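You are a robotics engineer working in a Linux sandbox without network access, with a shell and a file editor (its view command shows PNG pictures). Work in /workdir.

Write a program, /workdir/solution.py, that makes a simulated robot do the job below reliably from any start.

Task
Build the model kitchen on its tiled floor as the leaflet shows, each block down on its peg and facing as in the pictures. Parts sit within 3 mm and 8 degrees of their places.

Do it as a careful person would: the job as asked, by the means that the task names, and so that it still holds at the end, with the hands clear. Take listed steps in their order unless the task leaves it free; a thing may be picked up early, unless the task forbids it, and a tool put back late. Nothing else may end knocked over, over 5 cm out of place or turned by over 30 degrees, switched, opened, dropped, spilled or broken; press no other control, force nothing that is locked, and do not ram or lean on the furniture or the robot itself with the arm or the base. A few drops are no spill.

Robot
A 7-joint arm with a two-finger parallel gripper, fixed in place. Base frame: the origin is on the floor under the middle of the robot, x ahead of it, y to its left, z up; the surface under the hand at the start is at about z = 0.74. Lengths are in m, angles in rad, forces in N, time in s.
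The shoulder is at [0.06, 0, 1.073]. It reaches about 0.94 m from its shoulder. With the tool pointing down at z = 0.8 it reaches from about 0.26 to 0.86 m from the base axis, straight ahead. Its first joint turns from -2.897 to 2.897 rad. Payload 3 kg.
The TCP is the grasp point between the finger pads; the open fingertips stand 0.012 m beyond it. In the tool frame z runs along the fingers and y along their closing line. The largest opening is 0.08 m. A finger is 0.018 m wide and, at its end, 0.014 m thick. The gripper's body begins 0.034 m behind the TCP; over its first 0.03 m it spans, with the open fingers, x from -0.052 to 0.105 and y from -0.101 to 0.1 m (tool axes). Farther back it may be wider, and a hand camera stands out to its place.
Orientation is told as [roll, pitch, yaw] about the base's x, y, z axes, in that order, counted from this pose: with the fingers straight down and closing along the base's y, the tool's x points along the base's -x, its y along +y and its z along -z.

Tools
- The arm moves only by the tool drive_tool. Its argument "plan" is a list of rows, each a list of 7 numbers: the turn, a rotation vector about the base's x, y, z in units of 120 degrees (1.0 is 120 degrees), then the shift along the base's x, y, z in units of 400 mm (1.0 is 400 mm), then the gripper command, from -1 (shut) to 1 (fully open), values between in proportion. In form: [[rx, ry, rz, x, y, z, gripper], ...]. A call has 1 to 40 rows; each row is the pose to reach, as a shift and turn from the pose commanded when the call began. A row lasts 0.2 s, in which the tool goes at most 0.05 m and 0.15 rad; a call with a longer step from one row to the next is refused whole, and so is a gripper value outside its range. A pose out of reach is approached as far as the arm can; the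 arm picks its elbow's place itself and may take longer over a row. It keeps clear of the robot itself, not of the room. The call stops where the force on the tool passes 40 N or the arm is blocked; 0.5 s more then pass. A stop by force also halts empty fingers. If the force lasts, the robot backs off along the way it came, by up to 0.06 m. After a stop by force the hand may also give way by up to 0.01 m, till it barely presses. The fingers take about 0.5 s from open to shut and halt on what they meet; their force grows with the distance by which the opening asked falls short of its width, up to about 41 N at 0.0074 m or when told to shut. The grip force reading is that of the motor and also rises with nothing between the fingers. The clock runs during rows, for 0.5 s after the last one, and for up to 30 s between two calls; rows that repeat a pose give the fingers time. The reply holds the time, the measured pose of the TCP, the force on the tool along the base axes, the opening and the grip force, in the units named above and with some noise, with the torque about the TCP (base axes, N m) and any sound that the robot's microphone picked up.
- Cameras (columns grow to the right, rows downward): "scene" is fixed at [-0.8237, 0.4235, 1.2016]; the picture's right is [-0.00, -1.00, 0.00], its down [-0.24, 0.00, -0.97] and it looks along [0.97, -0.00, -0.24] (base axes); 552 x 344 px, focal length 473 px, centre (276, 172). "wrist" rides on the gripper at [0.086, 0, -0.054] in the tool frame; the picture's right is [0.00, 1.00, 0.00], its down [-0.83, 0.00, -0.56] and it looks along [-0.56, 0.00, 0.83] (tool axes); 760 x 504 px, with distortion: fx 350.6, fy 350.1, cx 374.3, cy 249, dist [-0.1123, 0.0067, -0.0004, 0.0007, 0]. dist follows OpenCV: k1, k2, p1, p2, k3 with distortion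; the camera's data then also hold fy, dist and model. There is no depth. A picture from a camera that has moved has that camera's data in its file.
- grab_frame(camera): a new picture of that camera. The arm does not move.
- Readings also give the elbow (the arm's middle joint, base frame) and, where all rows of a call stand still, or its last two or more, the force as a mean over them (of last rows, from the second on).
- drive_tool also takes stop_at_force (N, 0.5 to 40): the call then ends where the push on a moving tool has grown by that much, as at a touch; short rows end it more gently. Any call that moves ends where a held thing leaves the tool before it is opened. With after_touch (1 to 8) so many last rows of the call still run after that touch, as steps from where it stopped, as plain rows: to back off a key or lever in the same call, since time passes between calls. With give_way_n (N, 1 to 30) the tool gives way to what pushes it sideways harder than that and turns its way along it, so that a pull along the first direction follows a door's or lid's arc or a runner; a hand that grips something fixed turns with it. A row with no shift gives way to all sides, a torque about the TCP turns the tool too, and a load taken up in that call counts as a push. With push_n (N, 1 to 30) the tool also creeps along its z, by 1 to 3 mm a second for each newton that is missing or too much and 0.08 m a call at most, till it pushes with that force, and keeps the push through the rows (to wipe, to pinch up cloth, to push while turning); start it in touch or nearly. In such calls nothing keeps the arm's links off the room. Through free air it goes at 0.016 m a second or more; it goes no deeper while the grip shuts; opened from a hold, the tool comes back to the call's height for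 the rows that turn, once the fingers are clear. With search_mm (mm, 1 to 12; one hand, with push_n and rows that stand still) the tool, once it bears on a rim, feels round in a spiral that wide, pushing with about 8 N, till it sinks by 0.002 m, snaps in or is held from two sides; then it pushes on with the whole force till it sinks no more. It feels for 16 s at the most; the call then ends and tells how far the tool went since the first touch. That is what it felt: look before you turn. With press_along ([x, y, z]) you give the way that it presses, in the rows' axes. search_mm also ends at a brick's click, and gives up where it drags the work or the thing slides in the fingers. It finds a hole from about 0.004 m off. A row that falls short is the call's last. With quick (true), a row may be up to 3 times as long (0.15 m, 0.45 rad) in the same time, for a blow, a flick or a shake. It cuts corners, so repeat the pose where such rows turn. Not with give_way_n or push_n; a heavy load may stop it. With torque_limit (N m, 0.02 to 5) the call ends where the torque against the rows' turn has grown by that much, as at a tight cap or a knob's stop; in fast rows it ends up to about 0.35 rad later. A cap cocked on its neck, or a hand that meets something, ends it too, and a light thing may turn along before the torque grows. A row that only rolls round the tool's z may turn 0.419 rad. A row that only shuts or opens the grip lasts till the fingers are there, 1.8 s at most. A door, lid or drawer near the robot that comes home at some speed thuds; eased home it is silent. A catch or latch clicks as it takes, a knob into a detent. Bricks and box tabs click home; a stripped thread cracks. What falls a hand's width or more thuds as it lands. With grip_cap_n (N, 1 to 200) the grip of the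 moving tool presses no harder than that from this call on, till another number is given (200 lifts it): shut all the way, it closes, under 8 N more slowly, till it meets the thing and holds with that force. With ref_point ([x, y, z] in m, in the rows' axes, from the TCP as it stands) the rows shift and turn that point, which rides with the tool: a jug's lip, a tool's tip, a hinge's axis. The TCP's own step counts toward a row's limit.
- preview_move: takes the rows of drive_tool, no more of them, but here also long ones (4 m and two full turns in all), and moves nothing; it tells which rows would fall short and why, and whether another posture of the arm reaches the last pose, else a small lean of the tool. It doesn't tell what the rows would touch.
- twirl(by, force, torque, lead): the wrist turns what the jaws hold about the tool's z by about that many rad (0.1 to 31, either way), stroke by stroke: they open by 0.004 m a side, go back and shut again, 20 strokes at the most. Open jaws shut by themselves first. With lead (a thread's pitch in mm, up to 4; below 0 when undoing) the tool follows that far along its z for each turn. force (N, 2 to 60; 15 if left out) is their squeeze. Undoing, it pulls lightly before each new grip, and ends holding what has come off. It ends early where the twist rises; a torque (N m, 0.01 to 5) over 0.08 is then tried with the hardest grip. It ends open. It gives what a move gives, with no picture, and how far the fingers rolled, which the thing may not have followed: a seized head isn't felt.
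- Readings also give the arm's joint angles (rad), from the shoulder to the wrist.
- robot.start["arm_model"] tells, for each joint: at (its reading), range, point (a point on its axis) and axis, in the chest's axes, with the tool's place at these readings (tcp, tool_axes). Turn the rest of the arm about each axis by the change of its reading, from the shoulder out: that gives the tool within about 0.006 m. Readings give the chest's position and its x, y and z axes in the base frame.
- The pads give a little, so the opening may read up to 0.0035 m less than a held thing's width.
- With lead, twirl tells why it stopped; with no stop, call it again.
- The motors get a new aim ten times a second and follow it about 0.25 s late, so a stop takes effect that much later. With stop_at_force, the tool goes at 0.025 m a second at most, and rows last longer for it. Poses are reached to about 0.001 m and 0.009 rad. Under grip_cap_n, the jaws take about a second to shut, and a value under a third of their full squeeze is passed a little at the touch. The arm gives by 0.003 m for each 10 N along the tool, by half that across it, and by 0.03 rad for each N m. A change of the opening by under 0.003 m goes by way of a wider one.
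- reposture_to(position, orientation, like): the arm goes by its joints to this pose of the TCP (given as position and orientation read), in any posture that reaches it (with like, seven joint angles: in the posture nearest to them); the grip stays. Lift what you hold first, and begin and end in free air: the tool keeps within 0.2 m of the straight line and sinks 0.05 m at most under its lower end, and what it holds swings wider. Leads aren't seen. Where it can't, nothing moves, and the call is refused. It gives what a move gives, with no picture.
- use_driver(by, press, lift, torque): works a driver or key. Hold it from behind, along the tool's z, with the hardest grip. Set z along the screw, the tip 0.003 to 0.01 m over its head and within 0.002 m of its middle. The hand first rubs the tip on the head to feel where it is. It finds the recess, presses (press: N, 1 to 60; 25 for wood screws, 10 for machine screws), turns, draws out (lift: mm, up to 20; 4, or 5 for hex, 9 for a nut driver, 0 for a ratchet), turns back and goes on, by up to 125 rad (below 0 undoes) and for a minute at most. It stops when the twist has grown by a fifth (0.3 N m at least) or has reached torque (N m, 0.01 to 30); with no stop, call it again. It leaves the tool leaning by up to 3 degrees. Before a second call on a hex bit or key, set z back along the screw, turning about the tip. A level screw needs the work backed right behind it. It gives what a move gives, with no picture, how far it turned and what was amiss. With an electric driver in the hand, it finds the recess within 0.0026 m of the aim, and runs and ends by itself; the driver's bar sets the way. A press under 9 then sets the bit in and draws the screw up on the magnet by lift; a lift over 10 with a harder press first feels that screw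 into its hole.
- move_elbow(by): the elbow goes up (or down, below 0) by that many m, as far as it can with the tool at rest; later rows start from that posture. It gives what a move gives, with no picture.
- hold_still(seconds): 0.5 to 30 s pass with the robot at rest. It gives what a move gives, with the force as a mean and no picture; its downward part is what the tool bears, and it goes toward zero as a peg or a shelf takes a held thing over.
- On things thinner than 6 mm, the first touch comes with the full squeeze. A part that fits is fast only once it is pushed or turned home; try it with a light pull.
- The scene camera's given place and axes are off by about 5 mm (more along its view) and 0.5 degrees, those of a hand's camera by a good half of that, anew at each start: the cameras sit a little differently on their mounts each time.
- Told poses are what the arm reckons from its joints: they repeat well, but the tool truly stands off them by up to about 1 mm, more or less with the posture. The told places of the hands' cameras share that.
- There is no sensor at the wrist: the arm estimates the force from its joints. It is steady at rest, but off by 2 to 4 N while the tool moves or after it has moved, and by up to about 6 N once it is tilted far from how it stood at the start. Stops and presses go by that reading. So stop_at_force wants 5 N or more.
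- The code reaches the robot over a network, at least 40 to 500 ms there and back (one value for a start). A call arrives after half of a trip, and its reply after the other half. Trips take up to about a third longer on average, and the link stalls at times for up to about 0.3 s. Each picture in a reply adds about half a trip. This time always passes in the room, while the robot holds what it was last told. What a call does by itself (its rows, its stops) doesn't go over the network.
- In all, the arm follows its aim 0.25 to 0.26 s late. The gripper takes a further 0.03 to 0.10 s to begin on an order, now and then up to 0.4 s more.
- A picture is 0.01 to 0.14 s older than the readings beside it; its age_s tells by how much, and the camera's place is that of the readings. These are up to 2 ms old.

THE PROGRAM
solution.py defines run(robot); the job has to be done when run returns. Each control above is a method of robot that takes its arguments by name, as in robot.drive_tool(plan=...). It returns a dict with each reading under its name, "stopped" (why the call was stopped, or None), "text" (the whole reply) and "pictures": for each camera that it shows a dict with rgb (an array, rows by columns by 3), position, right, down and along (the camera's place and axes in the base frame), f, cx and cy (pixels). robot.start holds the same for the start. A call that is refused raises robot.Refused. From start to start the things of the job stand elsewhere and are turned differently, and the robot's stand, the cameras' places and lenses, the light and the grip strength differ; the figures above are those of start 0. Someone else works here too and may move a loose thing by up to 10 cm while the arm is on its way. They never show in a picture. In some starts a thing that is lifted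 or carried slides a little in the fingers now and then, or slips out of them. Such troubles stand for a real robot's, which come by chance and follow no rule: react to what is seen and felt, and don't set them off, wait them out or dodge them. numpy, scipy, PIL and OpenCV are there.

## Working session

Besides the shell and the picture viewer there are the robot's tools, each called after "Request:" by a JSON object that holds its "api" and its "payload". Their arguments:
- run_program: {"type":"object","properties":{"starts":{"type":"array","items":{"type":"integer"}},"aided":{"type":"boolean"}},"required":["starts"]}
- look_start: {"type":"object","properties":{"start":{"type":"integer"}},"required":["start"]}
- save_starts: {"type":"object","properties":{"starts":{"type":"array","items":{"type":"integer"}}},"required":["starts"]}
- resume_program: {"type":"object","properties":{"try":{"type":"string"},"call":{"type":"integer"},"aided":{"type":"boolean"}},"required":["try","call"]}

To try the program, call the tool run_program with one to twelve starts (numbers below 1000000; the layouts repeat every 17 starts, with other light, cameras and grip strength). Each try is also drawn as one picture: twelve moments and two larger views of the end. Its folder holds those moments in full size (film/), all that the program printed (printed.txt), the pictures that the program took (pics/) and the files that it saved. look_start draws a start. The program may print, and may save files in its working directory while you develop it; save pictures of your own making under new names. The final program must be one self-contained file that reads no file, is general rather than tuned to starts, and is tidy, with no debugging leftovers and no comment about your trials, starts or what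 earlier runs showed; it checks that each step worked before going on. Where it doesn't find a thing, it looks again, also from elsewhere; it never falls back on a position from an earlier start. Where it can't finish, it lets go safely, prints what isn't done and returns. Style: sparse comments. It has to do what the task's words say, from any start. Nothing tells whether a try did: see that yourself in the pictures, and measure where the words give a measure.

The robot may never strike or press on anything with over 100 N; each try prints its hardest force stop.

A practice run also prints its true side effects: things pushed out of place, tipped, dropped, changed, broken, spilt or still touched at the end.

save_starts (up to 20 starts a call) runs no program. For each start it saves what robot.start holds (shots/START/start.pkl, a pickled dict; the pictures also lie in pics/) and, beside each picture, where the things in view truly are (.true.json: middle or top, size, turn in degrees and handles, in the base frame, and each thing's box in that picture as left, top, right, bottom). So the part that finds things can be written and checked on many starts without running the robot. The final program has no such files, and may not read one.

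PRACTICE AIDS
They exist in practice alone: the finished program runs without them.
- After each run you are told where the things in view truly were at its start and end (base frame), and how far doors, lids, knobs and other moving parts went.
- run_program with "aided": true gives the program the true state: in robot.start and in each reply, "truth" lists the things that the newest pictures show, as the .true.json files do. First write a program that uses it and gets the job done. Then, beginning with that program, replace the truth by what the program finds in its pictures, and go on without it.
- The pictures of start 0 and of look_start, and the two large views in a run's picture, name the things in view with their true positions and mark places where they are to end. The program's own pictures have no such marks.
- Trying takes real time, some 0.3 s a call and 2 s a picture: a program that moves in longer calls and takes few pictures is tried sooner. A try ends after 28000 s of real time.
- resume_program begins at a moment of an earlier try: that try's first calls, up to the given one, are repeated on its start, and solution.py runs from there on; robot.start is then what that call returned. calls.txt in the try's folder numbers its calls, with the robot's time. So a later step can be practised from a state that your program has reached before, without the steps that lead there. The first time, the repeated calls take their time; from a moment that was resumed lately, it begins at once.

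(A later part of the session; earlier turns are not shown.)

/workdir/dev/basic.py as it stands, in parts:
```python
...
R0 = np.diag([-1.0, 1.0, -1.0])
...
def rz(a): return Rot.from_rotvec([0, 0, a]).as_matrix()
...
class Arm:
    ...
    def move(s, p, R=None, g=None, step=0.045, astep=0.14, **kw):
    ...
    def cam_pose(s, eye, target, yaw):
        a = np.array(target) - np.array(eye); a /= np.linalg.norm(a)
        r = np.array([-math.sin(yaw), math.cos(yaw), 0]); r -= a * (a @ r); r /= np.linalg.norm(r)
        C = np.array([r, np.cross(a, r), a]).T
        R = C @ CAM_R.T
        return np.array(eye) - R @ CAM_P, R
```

Request:
{"api": "run_program", "payload": {"starts": [0], "aided": true}}

```text
start 0: the program ran to its end; ended at 8 s after 6 calls; force stops 0; side effects: none; picture: runs/003_start0/film.png
truly, at the start (base frame, m): model floor middle [0.437, 0.338, 0.76], turned -45.0 degrees; wide drawer block middle [0.128, 0.647, 0.779], turned 165.0 degrees; hob worktop block middle [0.169, 0.429, 0.757], turned -75.0 degrees; splashback block middle [0.413, 0.72, 0.76], turned -111.0 degrees; cooker hood block middle [0.257, 0.742, 0.775], turned -52.0 degrees; low drawer block middle [0.346, 0.228, 0.765], turned -149.0 degrees; double oven block middle [0.334, 0.784, 0.778], turned 89.0 degrees; top cupboard block middle [0.194, 0.725, 0.772], turned -27.0 degrees; tall larder block middle [0.639, 0.094, 0.823], turned -76.0 degrees; low drawer block middle [0.24, 0.489, 0.769], turned -178.0 degrees; coffee machine block middle [0.319, 0.506, 0.788], turned 33.0 degrees; top cupboard block middle [0.442, 0.561, 0.772], turned -171.0 degrees; tall larder block middle [0.713, 0.059, 0.823], turned 73.0 degrees; tall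 fridge block middle [0.626, -0.019, 0.823], turned -149.0 degrees; island unit block middle [0.762, -0.005, 0.774], turned -45.0 degrees; island unit block middle [0.866, 0.232, 0.773], turned 122.0 degrees
truly, at the end (base frame, m): model floor middle [0.437, 0.338, 0.76], turned -45.0 degrees; wide drawer block middle [0.128, 0.647, 0.779], turned 165.0 degrees; hob worktop block middle [0.169, 0.429, 0.757], turned -75.0 degrees; splashback block middle [0.413, 0.72, 0.76], turned -111.0 degrees; cooker hood block middle [0.257, 0.742, 0.775], turned -52.0 degrees; low drawer block middle [0.346, 0.228, 0.765], turned -149.0 degrees; double oven block middle [0.334, 0.784, 0.778], turned 89.0 degrees; top cupboard block middle [0.194, 0.725, 0.772], turned -27.0 degrees; tall larder block middle [0.639, 0.094, 0.823], turned -76.0 degrees; low drawer block middle [0.24, 0.489, 0.769], turned -178.0 degrees; coffee machine block middle [0.319, 0.506, 0.788], turned 33.0 degrees; top cupboard block middle [0.442, 0.561, 0.772], turned -171.0 degrees; tall larder block middle [0.713, 0.059, 0.823], turned 73.0 degrees; tall fridge block middle [0.626, -0.019, 0.823], turned -149.0 degrees; island unit block middle [0.762, -0.005, 0.774], turned -45.0 degrees; island unit block middle [0.866, 0.232, 0.773], turned 122.0 degrees
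dict_keys(['stopped', 'text', 't', 'position', 'orientation', 'contact_force', 'ft_torque', 'width', 'grip_force', 'joint angles', 'elbow', 'chest position', 'chest axes', 'truth', 'pictures', 'arm_model'])
t: 2.2
position: [0.5061, 0.4077, 1.0932]
orientation: [0.0, -0.295, 0.791]
contact_force: [0.1, 0.5, -0.9]
ft_torque: [-0.09, -0.21, 0.04]
width: 0.08
grip_force: 0.0
joint angles: [0.757, 0.014, -0.019, 2.086, 0.023, 0.749, -0.068]
elbow: [0.124, 0.058, 1.388]
joints allow a turn about the tool's z of: [2.094, -3.491]
chest position: [-0.0, 0.0, 1.0732]
chest axes: [[1.0, 0.0, 0.0], [0.0, 1.0, 0.0], [0.0, 0.0, 1.0]]
dict_keys(['stopped', 'text', 't', 'position', 'orientation', 'contact_force', 'ft_torque', 'width', 'grip_force', 'joint angles', 'elbow', "joints allow a turn about the tool's z of", 'chest position', 'chest axes', 'truth', 'pictures']) []
taken
dict_keys(['stopped', 'text', 'taken', 'truth', 'pictures'])
t: 4.5
position: [0.577, 0.4775, 1.0533]
orientation: [0.0, -0.288, 0.789]
contact_force: [0.0, -0.4, -1.0]
ft_torque: [-0.03, -0.15, 0.21]
width: 0.08
grip_force: 0.2
joint angles: [0.752, 0.349, -0.009, 1.731, 0.023, 0.775, -0.059]
elbow: [0.196, 0.126, 1.3419]
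joints allow a turn about the tool's z of: [2.269, -4.014]
chest position: [-0.0, -0.0001, 1.0732]
chest axes: [[1.0, 0.0, 0.0], [0.0, 1.0, 0.0001], [0.0, -0.0001, 1.0]]
dict_keys(['stopped', 'text', 't', 'position', 'orientation', 'contact_force', 'ft_torque', 'width', 'grip_force', 'joint angles', 'elbow', "joints allow a turn about the tool's z of", 'chest position', 'chest axes', 'truth', 'pictures']) []
taken
dict_keys(['stopped', 'text', 'taken', 'truth', 'pictures'])
t: 6.8
position: [0.52, 0.5628, 1.0025]
orientation: [-0.002, -0.279, 0.787]
contact_force: [1.0, -1.1, 1.0]
ft_torque: [0.14, -0.01, 0.15]
width: 0.08
grip_force: 0.1
joint angles: [0.88, 0.476, 0.01, 1.667, -0.054, 0.721, 0.138]
elbow: [0.1979, 0.169, 1.3159]
joints allow a turn about the tool's z of: [2.443, -4.189]
chest position: [-0.0, -0.0001, 1.0732]
chest axes: [[1.0, 0.0, 0.0001], [0.0, 1.0, 0.0001], [-0.0001, -0.0001, 1.0]]
dict_keys(['stopped', 'text', 't', 'position', 'orientation', 'contact_force', 'ft_torque', 'width', 'grip_force', 'joint angles', 'elbow', "joints allow a turn about the tool's z of", 'chest position', 'chest axes', 'truth', 'pictures']) []
taken
dict_keys(['stopped', 'text', 'taken', 'truth', 'pictures'])
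```

```bash
cd /workdir; ls runs/003_start0 runs/003_start0/*/; cat runs/003_start0/calls.txt | cut -c1-200; python3 -c "
import cv2,glob
fs=sorted(glob.glob('runs/003_start0/pics/*wrist.png'));print(fs)
im=cv2.imread(fs[-2]); cv2.imwrite('pics/a.png',cv2.resize(im[::-1,::-1],None,fx=2,fy=2,interpolation=cv2.INTER_CUBIC))
"
```

```text
runs/003_start0:
calls.txt
film
film.png
out.pkl
pics
printed.txt
solution.py

runs/003_start0/film/:
00_0s.png
01_0s.png
02_0s.png
03_5s.png
04_5s.png
05_5s.png
06_5s.png
07_5s.png
08_5s.png
09_8s.png
10_8s.png
11_8s.png

runs/003_start0/pics/:
000_scene.json
000_scene.png
000_wrist.json
000_wrist.png
002_wrist.json
002_wrist.png
004_wrist.json
004_wrist.png
007_wrist.json
007_wrist.png
1 2.2 s drive_tool
2 2.7 s grab_frame
3 4.5 s drive_tool
4 5.0 s grab_frame
5 6.8 s drive_tool
6 7.3 s grab_frame
['runs/003_start0/pics/000_wrist.png', 'runs/003_start0/pics/002_wrist.png', 'runs/003_start0/pics/004_wrist.png', 'runs/003_start0/pics/007_wrist.png']
```

View /workdir/pics/a.png

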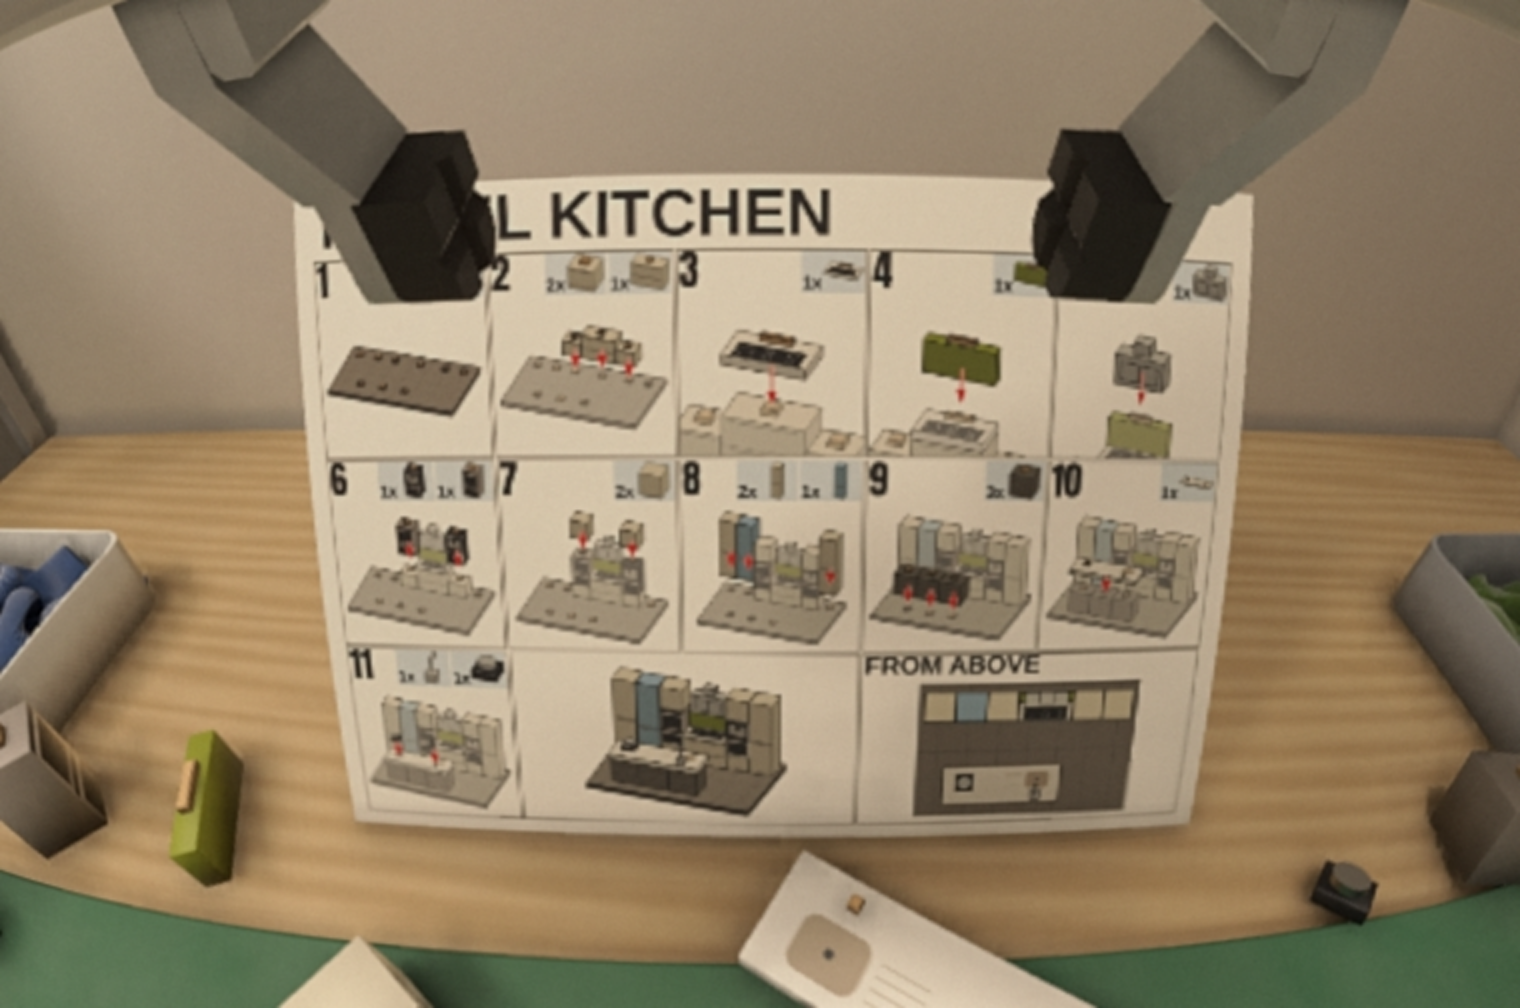

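```bash
cd /workdir && cat > dev/cam.py <<'EOF'
import numpy as np, cv2, json, pickle
class Cam:
    def __init__(s, d):
        s.p=np.array(d['position'],float); s.R=np.array([d['right'],d['down'],d['along']],float).T
        u,_,vt=np.linalg.svd(s.R); s.R=u@vt
        s.K=np.array([[d['f'],0,d['cx']],[0,d.get('fy',d['f']),d['cy']],[0,0,1.]]); s.d=np.array(d.get('dist',np.zeros(5)),float)
        s.rgb=d.get('rgb')
    def proj(s,P):
        q=(np.asarray(P,float)-s.p)@s.R
        x=q[...,0]/q[...,2]; y=q[...,1]/q[...,2]; r2=x*x+y*y; k1,k2,p1,p2,k3=s.d
        f=1+r2*(k1+r2*(k2+r2*k3))
        return np.stack([s.K[0,0]*(x*f+2*p1*x*y+p2*(r2+2*x*x))+s.K[0,2], s.K[1,1]*(y*f+p1*(r2+2*y*y)+2*p2*x*y)+s.K[1,2]],-1)
    def ray(s,uv):
        uv=np.asarray(uv,float); n=cv2.undistortPointsIter(uv.reshape(-1,1,2),s.K,s.d,None,None,(3,50,1e-9)).reshape(uv.shape)
        return np.concatenate([n,np.ones(n.shape[:-1]+(1,))],-1)@s.R.T
    def onz(s,uv,z):
        r=s.ray(uv); return s.p+r*((z-s.p[2])/r[...,2])[...,None]
def load(base):
    d=json.load(open(base+'.json')); d['rgb']=cv2.imread(base+'.png')[:,:,::-1].copy(); return Cam(d)
def tri(cams,uvs):
    A=np.zeros((3,3));b=np.zeros(3)
    for c,uv in zip(cams,uvs):
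        r=c.ray(uv);r/=np.linalg.norm(r);M=np.eye(3)-np.outer(r,r);A+=M;b+=M@c.p
    return np.linalg.solve(A,b)
EOF
python3 - <<'EOF'
import sys; sys.path.insert(0,'dev')
from cam import *
from scipy.spatial.transform import Rotation as Rot
c=load('runs/003_start0/pics/004_wrist')
def uv(x,y): return [759.75-x/2-0.5,503.75-y/2-0.5]
F=Rot.from_rotvec([0,0,np.radians(-45)]).as_matrix(); o=np.array([.437,.338,0])
c2=load('runs/003_start0/pics/002_wrist'); c3=load('runs/003_start0/pics/007_wrist')
sift=cv2.SIFT_create()
def f(c): return sift.detectAndCompute(cv2.cvtColor(c.rgb,cv2.COLOR_RGB2GRAY),None)
k1,d1=f(c);k2,d2=f(c3)
P=[]
for m,n in cv2.BFMatcher().knnMatch(d1,d2,k=2):
    if m.distance<.7*n.distance:
        a,b=np.array(k1[m.queryIdx].pt),np.array(k2[m.trainIdx].pt)
        X=tri([c,c3],[a,b])
        if np.linalg.norm(c.proj(X)-a)<1.5 and X[2]>.77 and X[2]<1: P.append((X-o)@F)
P=np.array(P);print(len(P))
for it in range(5):
    m=P.mean(0);n=np.linalg.svd(P-m)[2][2];e=(P-m)@n;P=P[abs(e)<2.5*e.std()]
print(m,n,e.std(),np.degrees(np.arccos(abs(n[2]))))
for x,y in [(357,822),(1190,824),(1253,195),(293,200)]:
    r=c.ray(uv(x,y))@F;p=(c.p-o)@F; print(p+r*((m-p)@n)/(r@n))
EOF
```

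```text
388
[-0.01522736  0.3337443   0.88657699] [-0.00994508 -0.86938459  0.49403597] 0.0007884582794355379 60.39379902711113
[-0.21038256  0.25576881  0.74543034]
[0.21132386 0.25345264 0.7498435 ]
[0.20980536 0.40159178 1.01050222]
[-0.21117898  0.40420552  1.00662724]
```

```bash
cd /workdir && cat > dev/e2.py <<'EOF'
def run(robot):
    A = Arm(robot)
    T = robot.start['truth']
    f = [t for t in T if t['name'] == 'model floor'][0]
    c = np.array(f['centre']); c[2] = 0
    yaw = math.radians(f['yaw'])
    if f['yaw'] > 90: yaw -= math.pi
    F = rz(yaw)
    up = np.array([0, 0.494, 0.869]); n = np.array([0, -0.869, 0.494]); o = np.array([0, 0.255, 0.747])
    def look(e, t):
        p, R = A.cam_pose(c + F @ np.array(e), c + F @ np.array(t), yaw + math.pi / 2)
        r = A.move(p, R)
        robot.grab_frame(camera='wrist')
    look([0, 0.0, 1.12], [0, 0.30, 0.88])
    for v, us in ((0.245, (-0.125, 0, 0.125)), (0.16, (0.125, 0, -0.125)), (0.085, (-0.125, 0, 0.125))):
        for u in us:
            t = o + up * v + [u, 0, 0]
            look(t + n * 0.135, t)
    look([0, 0.0, 1.12], [0, 0.30, 0.88])
    for x in (0, 0.15, 0.3, 0.4, -0.15, -0.3, -0.42):
        for y in (0.08, -0.08):
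            look([x, y - 0.03, 1.08], [x, y + 0.05, 0.75])
EOF
cat dev/basic.py dev/e2.py > solution.py
```

```text
(no output)
```

Request:
{"api": "run_program", "payload": {"starts": [12], "aided": true}}

```text
start 12: the program ran to its end; ended at 63 s after 50 calls; force stops 0; side effects: none; picture: runs/004_start12/film.png
truly, at the start (base frame, m): model floor middle [0.366, 0.338, 0.76], turned -45.0 degrees; wide drawer block middle [0.158, 0.448, 0.779], turned -50.0 degrees; hob worktop block middle [0.006, 0.567, 0.758], turned -30.0 degrees; splashback block middle [0.148, 0.638, 0.77], turned -101.0 degrees; cooker hood block middle [0.366, 0.549, 0.775], turned 24.0 degrees; low drawer block middle [0.132, 0.73, 0.769], turned 97.0 degrees; double oven block middle [0.243, 0.638, 0.788], turned -161.0 degrees; top cupboard block middle [0.354, 0.709, 0.762], turned -178.0 degrees; tall larder block middle [0.619, 0.355, 0.823], turned 87.0 degrees; low drawer block middle [0.075, 0.475, 0.769], turned -56.0 degrees; coffee machine block middle [0.174, 0.526, 0.788], turned 5.0 degrees; top cupboard block middle [0.247, 0.78, 0.762], turned 41.0 degrees; tall larder block middle [0.659, 0.195, 0.823], turned 39.0 degrees; tall fridge block middle [0.646, 0.275, 0.823], turned 65.0 degrees; island unit block middle [0.745, 0.296, 0.768], turned 21.0 degrees; island unit block middle [0.53, 0.209, 0.778], turned 122.0 degrees
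truly, at the end (base frame, m): model floor middle [0.366, 0.338, 0.76], turned -45.0 degrees; wide drawer block middle [0.158, 0.448, 0.779], turned -50.0 degrees; hob worktop block middle [0.006, 0.567, 0.758], turned -30.0 degrees; splashback block middle [0.148, 0.638, 0.77], turned -101.0 degrees; cooker hood block middle [0.366, 0.549, 0.775], turned 24.0 degrees; low drawer block middle [0.132, 0.73, 0.769], turned 97.0 degrees; double oven block middle [0.243, 0.638, 0.788], turned -161.0 degrees; top cupboard block middle [0.354, 0.709, 0.762], turned -178.0 degrees; tall larder block middle [0.619, 0.355, 0.823], turned 87.0 degrees; low drawer block middle [0.075, 0.475, 0.769], turned -56.0 degrees; coffee machine block middle [0.174, 0.526, 0.788], turned 5.0 degrees; top cupboard block middle [0.247, 0.78, 0.762], turned 41.0 degrees; tall larder block middle [0.659, 0.195, 0.823], turned 39.0 degrees; tall fridge block middle [0.646, 0.275, 0.823], turned 65.0 degrees; island unit block middle [0.745, 0.296, 0.768], turned 21.0 degrees; island unit block middle [0.53, 0.209, 0.778], turned 122.0 degrees
```

```bash
cd /workdir; ls runs/004*/pics | grep png | tr '\n' ' '; python3 - <<'EOF'
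import sys,glob; sys.path.insert(0,'dev')
from cam import *
from scipy.spatial.transform import Rotation as Rot
fs=sorted(glob.glob('runs/004*/pics/*wrist.png'))
C=[load(f[:-4]) for f in fs]
F=Rot.from_rotvec([0,0,np.radians(-45)]).as_matrix(); o0=np.array([.366,.338,0])
up = np.array([0, 0.494, 0.869]); o = np.array([0, 0.255, 0.747])
s=0.00022
U,V=np.meshgrid(np.arange(-.215,.215,s),np.arange(.305,-.005,-s))
P=o0+(o+V[...,None]*up+U[...,None]*np.array([1,0,0]))@F.T
out=np.zeros(U.shape+(3,),np.uint8);best=np.full(U.shape,1e9)
for c in C[2:11]:
    uv=c.proj(P).astype(np.float32)
    im=cv2.remap(c.rgb,uv[...,0],uv[...,1],cv2.INTER_CUBIC)
    d=np.hypot(uv[...,0]-374,uv[...,1]-190)
    m=d<best;out[m]=im[m];best[m]=d[m]
cv2.imwrite('pics/a.png',out[:,:,::-1])
EOF
```

```text
000_scene.png 000_wrist.png 002_wrist.png 004_wrist.png 007_wrist.png 009_wrist.png 012_wrist.png 014_wrist.png 016_wrist.png 019_wrist.png 021_wrist.png 023_wrist.png 026_wrist.png 028_wrist.png 031_wrist.png 033_wrist.png 035_wrist.png 038_wrist.png 040_wrist.png 043_wrist.png 045_wrist.png 048_wrist.png 051_wrist.png 053_wrist.png 056_wrist.png 058_wrist.png 061_wrist.png 
```

View /workdir/pics/a.png

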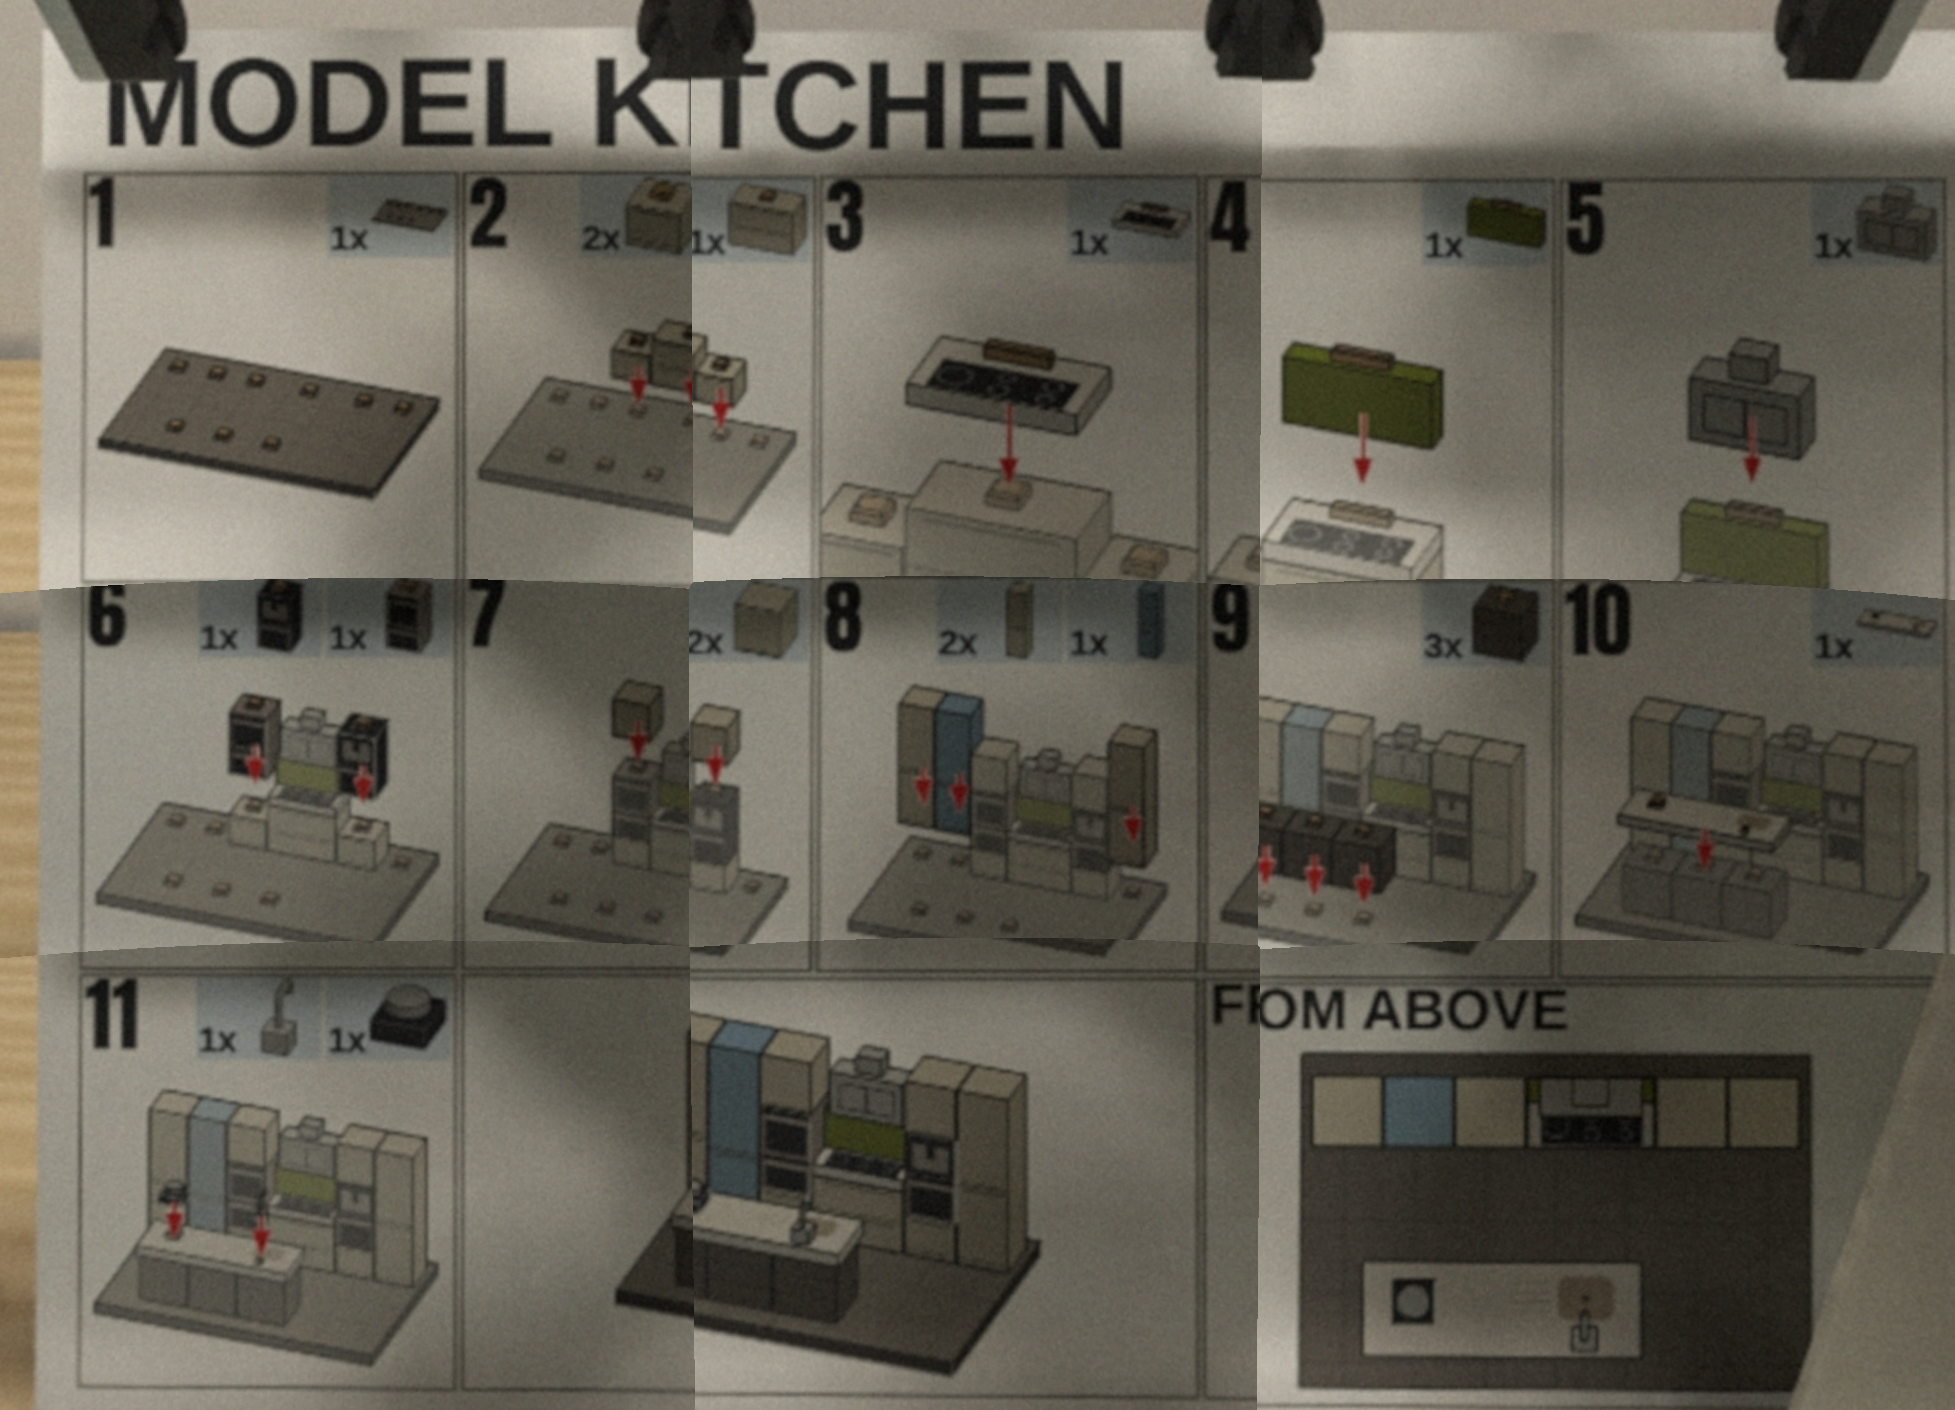

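```bash
cd /workdir; python3 - <<'EOF'
import sys,glob; sys.path.insert(0,'dev')
from cam import *
fs=sorted(glob.glob('runs/004*/pics/*wrist.png'))
ims=[cv2.imread(f)[::-1,::-1] for f in fs[12:]]
cv2.imwrite('pics/a.png',np.vstack([np.hstack([ims[10],ims[0]]),np.hstack([ims[11],ims[4]])]))
for f in fs[12::3]:
    print(f,[t['name'][:8] for t in json.load(open(f[:-4]+'.true.json'))['things']] if glob.glob(f[:-4]+'.true.json') else None)
EOF
```

```text
runs/004_start12/pics/028_wrist.png None
runs/004_start12/pics/035_wrist.png None
runs/004_start12/pics/043_wrist.png None
runs/004_start12/pics/051_wrist.png None
runs/004_start12/pics/058_wrist.png None
```

View /workdir/pics/a.png

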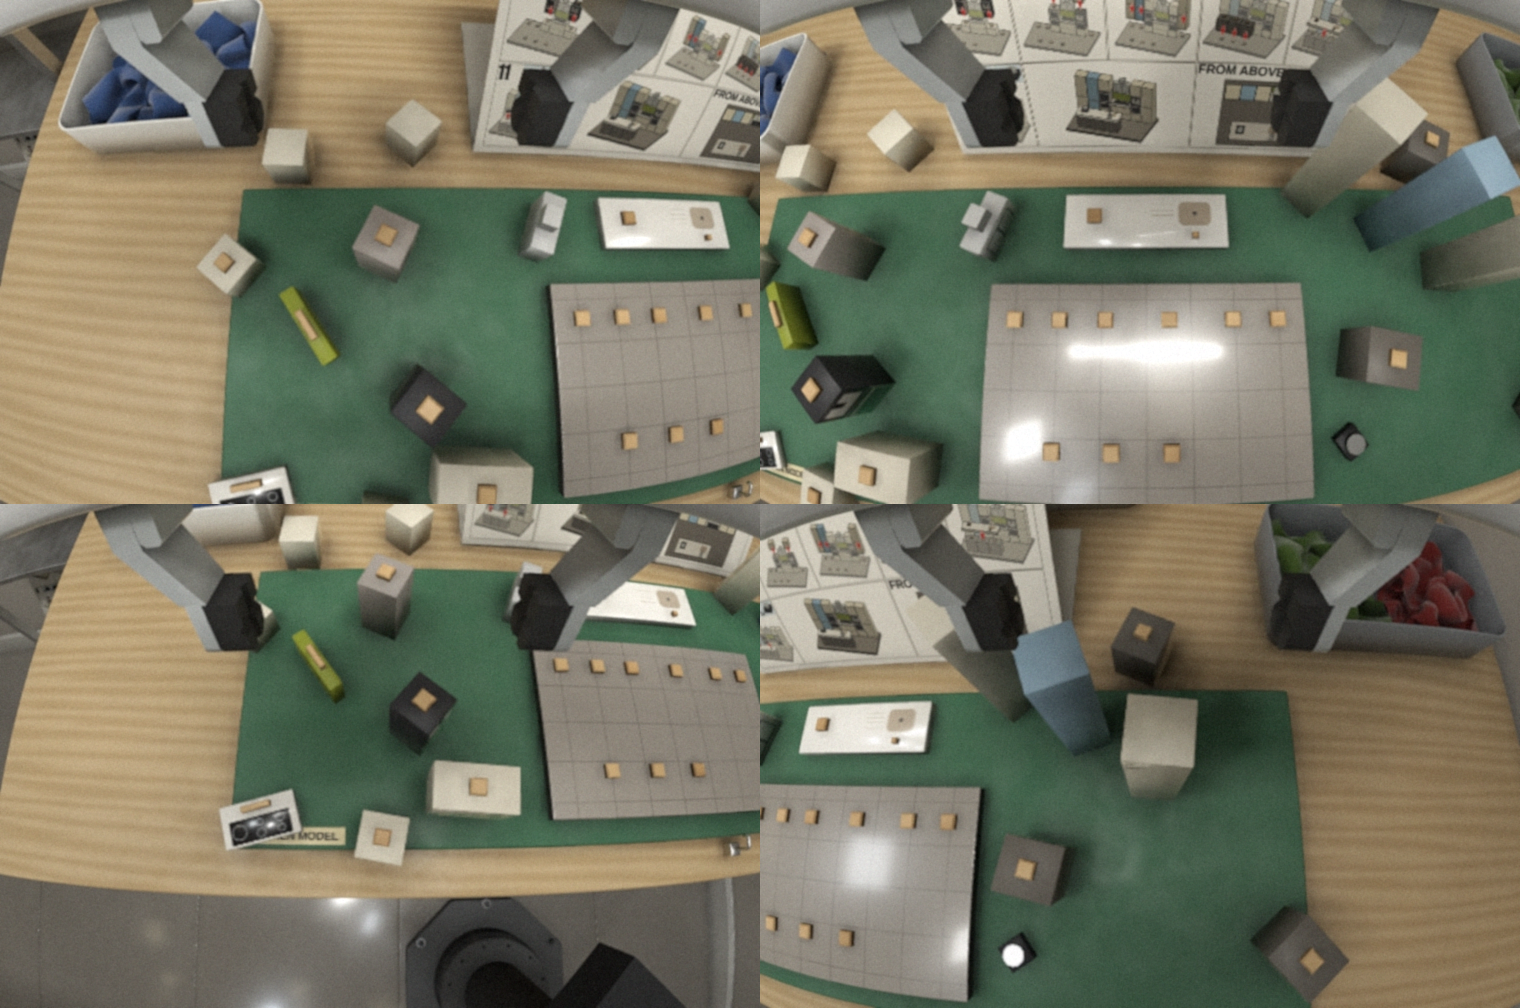

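```bash
cd /workdir && cat > dev/e3.py <<'EOF'
def run(robot):
    A = Arm(robot)
    T = robot.start['truth']
    f = [t for t in T if t['name'] == 'model floor'][0]
    c = np.array(f['centre']); c[2] = 0
    F = rz(math.radians(-45))
    items = [(t['name'], np.array(t['centre']), math.radians(t['yaw'])) for t in T[1:]]
    keep = [0, 1, 2, 3, 8, 5, 9, 6, 11, 12, 14]
    items = [items[i] for i in keep]
    items.append(('scale', c + F @ [0.182, -0.05, 0.757], -0.78))
    items.append(('tap', c + F @ [0.02, -0.16, 0.745], -0.78))
    items.append(('top', c + F @ [0.0, 0.165, 0.755], -0.78))
    log = []
    yawc = 0.0
    for name, p, yw in items:
        q = (p - c) @ F
        az = math.atan2(p[1], p[0] - 0.06)
        views = sorted([((yw + k * math.pi / 2 + 0.25 - az + math.pi) % (2 * math.pi) - math.pi) for k in range(4)])
        for v in views:
            if v > 2.7: v -= 2 * math.pi
            if v < -2.0: v += 2 * math.pi
            if v > 3.6 or v < -2.05: continue
        views = sorted([v if v > -2.0 else v + 2 * math.pi for v in views])
        for v in views:
            if v > 3.55: continue
            a = az + v
            z = 0.92 if q[0] > 0.1 else 0.85
            if 'tall' in name: z = 0.93
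            off = (z + 0.054 - p[2]) * 1.15 - 0.086
            tcp = np.array([p[0] - off * math.cos(a), p[1] - off * math.sin(a), z])
            R = rz(a) @ R0
            cs = np.array([[x, y, zz] for x in (-0.052, 0.11) for y in (-0.1, 0.1) for zz in (-0.034,)] + [[0, -.06, .012], [0, .06, .012]]) @ R.T + tcp
            cq = (cs - c) @ F
            if np.any((cq[:, 1] > 0.24 + (cq[:, 2] - 0.747) * 0.568) & (abs(cq[:, 0]) < 0.35)): continue
            if np.hypot(tcp[0], tcp[1]) > 0.85: continue
            if np.linalg.norm(tcp[:2] - A.p[:2]) > 0.2: A.move([A.p[0], A.p[1], 0.95])
            while abs(a - yawc) > 2.5:
                yawc += math.copysign(2, a - yawc); A.move(A.p, rz(yawc) @ R0)
            A.move([tcp[0], tcp[1], max(z, A.p[2])], R); yawc = a
            r = A.move(tcp, R)
            if r['stopped']: print(name, r['stopped'])
            pic = robot.grab_frame(camera='wrist')
            log.append((name, p, yw, a, pic['pictures']['wrist'], pic['truth']))
    pickle.dump(log, open('log.pkl', 'wb'))
    print(sorted({t['name'] for l in log for t in l[5]}))
    for l in log[-8:]:
        for t in l[5]:
            if not any(t['name'] == u['name'] for u in T): print(t)
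EOF
cat dev/basic.py dev/e3.py > solution.py; python3 - <<'EOF'
import cv2,numpy as np
a=cv2.imread('shots/8/pics/000_scene.png')[0:100,200:360]
b=cv2.imread('shots/0/pics/000_scene.png')[40:140,240:400]
c=cv2.imread('shots/2/pics/000_scene.png')[60:160,200:360]
d=cv2.imread('shots/3/pics/000_scene.png')[0:100,320:480]
cv2.imwrite('pics/a.png',cv2.resize(np.vstack([np.hstack([a,b]),np.hstack([c,d])]),None,fx=3.5,fy=3.5,interpolation=cv2.INTER_CUBIC))
EOF
python3 - <<'EOF'
import sys,glob; sys.path.insert(0,'dev')
from cam import *
from scipy.spatial.transform import Rotation as Rot
fs=sorted(glob.glob('runs/004*/pics/*wrist.png'))[12:]
F=Rot.from_rotvec([0,0,np.radians(-45)]).as_matrix(); o0=np.array([.366,.338,0])
def at(i,x,y,z): print((load(fs[i][:-4]).onz([759-x,503-y],z)-o0)@F)
at(11,737,845-504,.745); at(0,1352-760,442,.76); at(0,1146-760,222,.757)
EOF
```

```text
[ 0.08313363 -0.12653736  0.745     ]
[ 0.18560631 -0.04736228  0.76      ]
[3.00020525e-04 1.58963388e-01 7.57000000e-01]
```

View /workdir/pics/a.png

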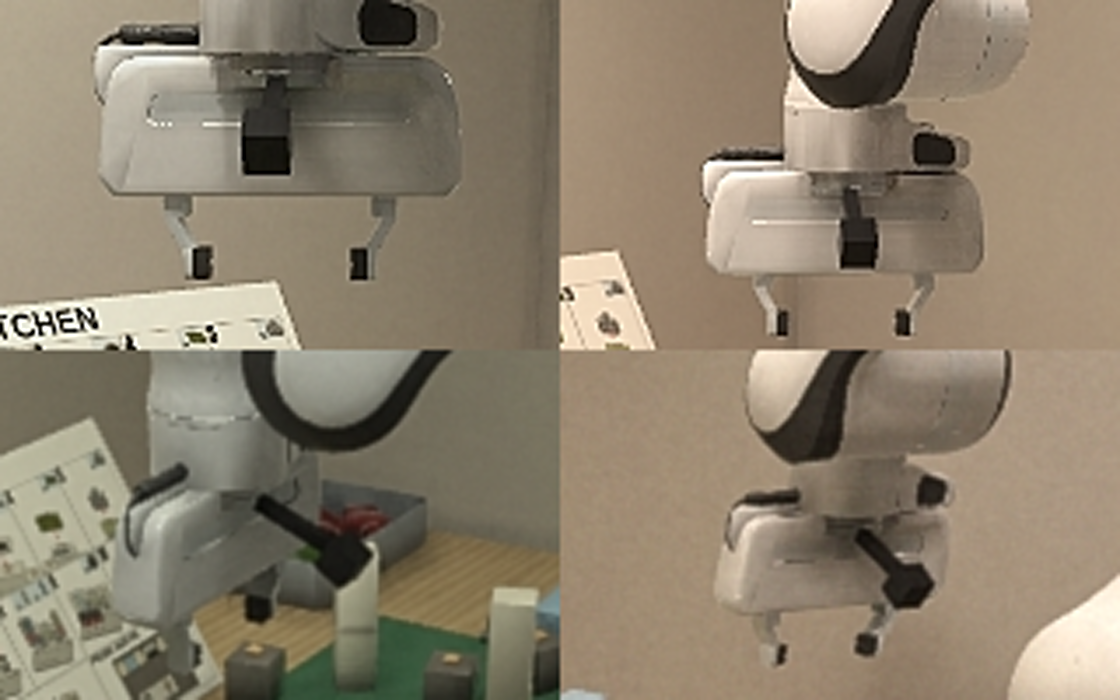

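```bash
cd /workdir && sed -i 's/\[0.02, -0.16, 0.745\]/[0.083, -0.127, 0.745]/' dev/e3.py && cat dev/basic.py dev/e3.py > solution.py
```

```text
(no output)
```

Request:
{"api": "run_program", "payload": {"starts": [12], "aided": true}}

```text
start 12: the program ran to its end; ended at 296 s after 157 calls; force stops 0; side effects: none; picture: runs/005_start12/film.png
truly, at the start (base frame, m): model floor middle [0.366, 0.338, 0.76], turned -45.0 degrees; wide drawer block middle [0.158, 0.448, 0.779], turned -50.0 degrees; hob worktop block middle [0.006, 0.567, 0.758], turned -30.0 degrees; splashback block middle [0.148, 0.638, 0.77], turned -101.0 degrees; cooker hood block middle [0.366, 0.549, 0.775], turned 24.0 degrees; low drawer block middle [0.132, 0.73, 0.769], turned 97.0 degrees; double oven block middle [0.243, 0.638, 0.788], turned -161.0 degrees; top cupboard block middle [0.354, 0.709, 0.762], turned -178.0 degrees; tall larder block middle [0.619, 0.355, 0.823], turned 87.0 degrees; low drawer block middle [0.075, 0.475, 0.769], turned -56.0 degrees; coffee machine block middle [0.174, 0.526, 0.788], turned 5.0 degrees; top cupboard block middle [0.247, 0.78, 0.762], turned 41.0 degrees; tall larder block middle [0.659, 0.195, 0.823], turned 39.0 degrees; tall fridge block middle [0.646, 0.275, 0.823], turned 65.0 degrees; island unit block middle [0.745, 0.296, 0.768], turned 21.0 degrees; island unit block middle [0.53, 0.209, 0.778], turned 122.0 degrees
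truly, at the end (base frame, m): model floor middle [0.366, 0.338, 0.76], turned -45.0 degrees; wide drawer block middle [0.158, 0.448, 0.779], turned -50.0 degrees; hob worktop block middle [0.006, 0.567, 0.758], turned -30.0 degrees; splashback block middle [0.148, 0.638, 0.77], turned -101.0 degrees; cooker hood block middle [0.366, 0.549, 0.775], turned 24.0 degrees; low drawer block middle [0.132, 0.73, 0.769], turned 97.0 degrees; double oven block middle [0.243, 0.638, 0.788], turned -161.0 degrees; top cupboard block middle [0.354, 0.709, 0.762], turned -178.0 degrees; tall larder block middle [0.619, 0.355, 0.823], turned 87.0 degrees; low drawer block middle [0.075, 0.475, 0.769], turned -56.0 degrees; coffee machine block middle [0.174, 0.526, 0.788], turned 5.0 degrees; top cupboard block middle [0.247, 0.78, 0.762], turned 41.0 degrees; tall larder block middle [0.659, 0.195, 0.823], turned 39.0 degrees; tall fridge block middle [0.646, 0.275, 0.823], turned 65.0 degrees; island unit block middle [0.745, 0.296, 0.768], turned 21.0 degrees; island unit block middle [0.53, 0.209, 0.778], turned 122.0 degrees
['coffee machine block', 'cooker hood block', 'double oven block', 'hob worktop block', 'island unit block', 'low drawer block', 'model floor', 'splashback block', 'tall fridge block', 'tall larder block', 'top cupboard block', 'wide drawer block']
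```

```bash
cd /workdir; cat > dev/crops.py <<'EOF'
import sys,glob; sys.path.insert(0,'dev')
from cam import *
def crop(c,p,half,n=330):
    a=p-c.p;d=np.linalg.norm(a);a/=d
    r=np.cross(a,[0,0,1]);r/=np.linalg.norm(r);dn=np.cross(a,r)
    U,V=np.meshgrid(np.linspace(-half,half,n),np.linspace(-half,half,n))
    uv=c.proj(p+U[...,None]*r+V[...,None]*dn).astype(np.float32)
    return cv2.remap(c.rgb,uv[...,0],uv[...,1],cv2.INTER_CUBIC)
def sheet(ims,w):
    ims=list(ims)
    while len(ims)%w: ims.append(np.zeros_like(ims[0]))
    return np.vstack([np.hstack(ims[i:i+w]) for i in range(0,len(ims),w)])
if __name__=='__main__':
    log=pickle.load(open(glob.glob('runs/005*/log.pkl')[0],'rb'))
    ims=[]
    for i,(name,p,yw,a,pic,_) in enumerate(log):
        half={'tap':.025,'sca':.025,'top':.045,'tal':.08}.get(name[:3],.047)
        if name=='top': half=.09
        im=crop(Cam(pic),p,half,300).copy()
        cv2.putText(im,f'{i} {name[:12]} {(np.degrees(a-yw)+180)%360-180:.0f}',(3,14),0,.5,(255,255,0),1); ims.append(im)
    print(len(ims))
    cv2.imwrite('pics/a.png',sheet(ims[:24],6)[:,:,::-1]);cv2.imwrite('pics/b.png',sheet(ims[24:],6)[:,:,::-1])
EOF
python3 dev/crops.py
```

```text
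44
```

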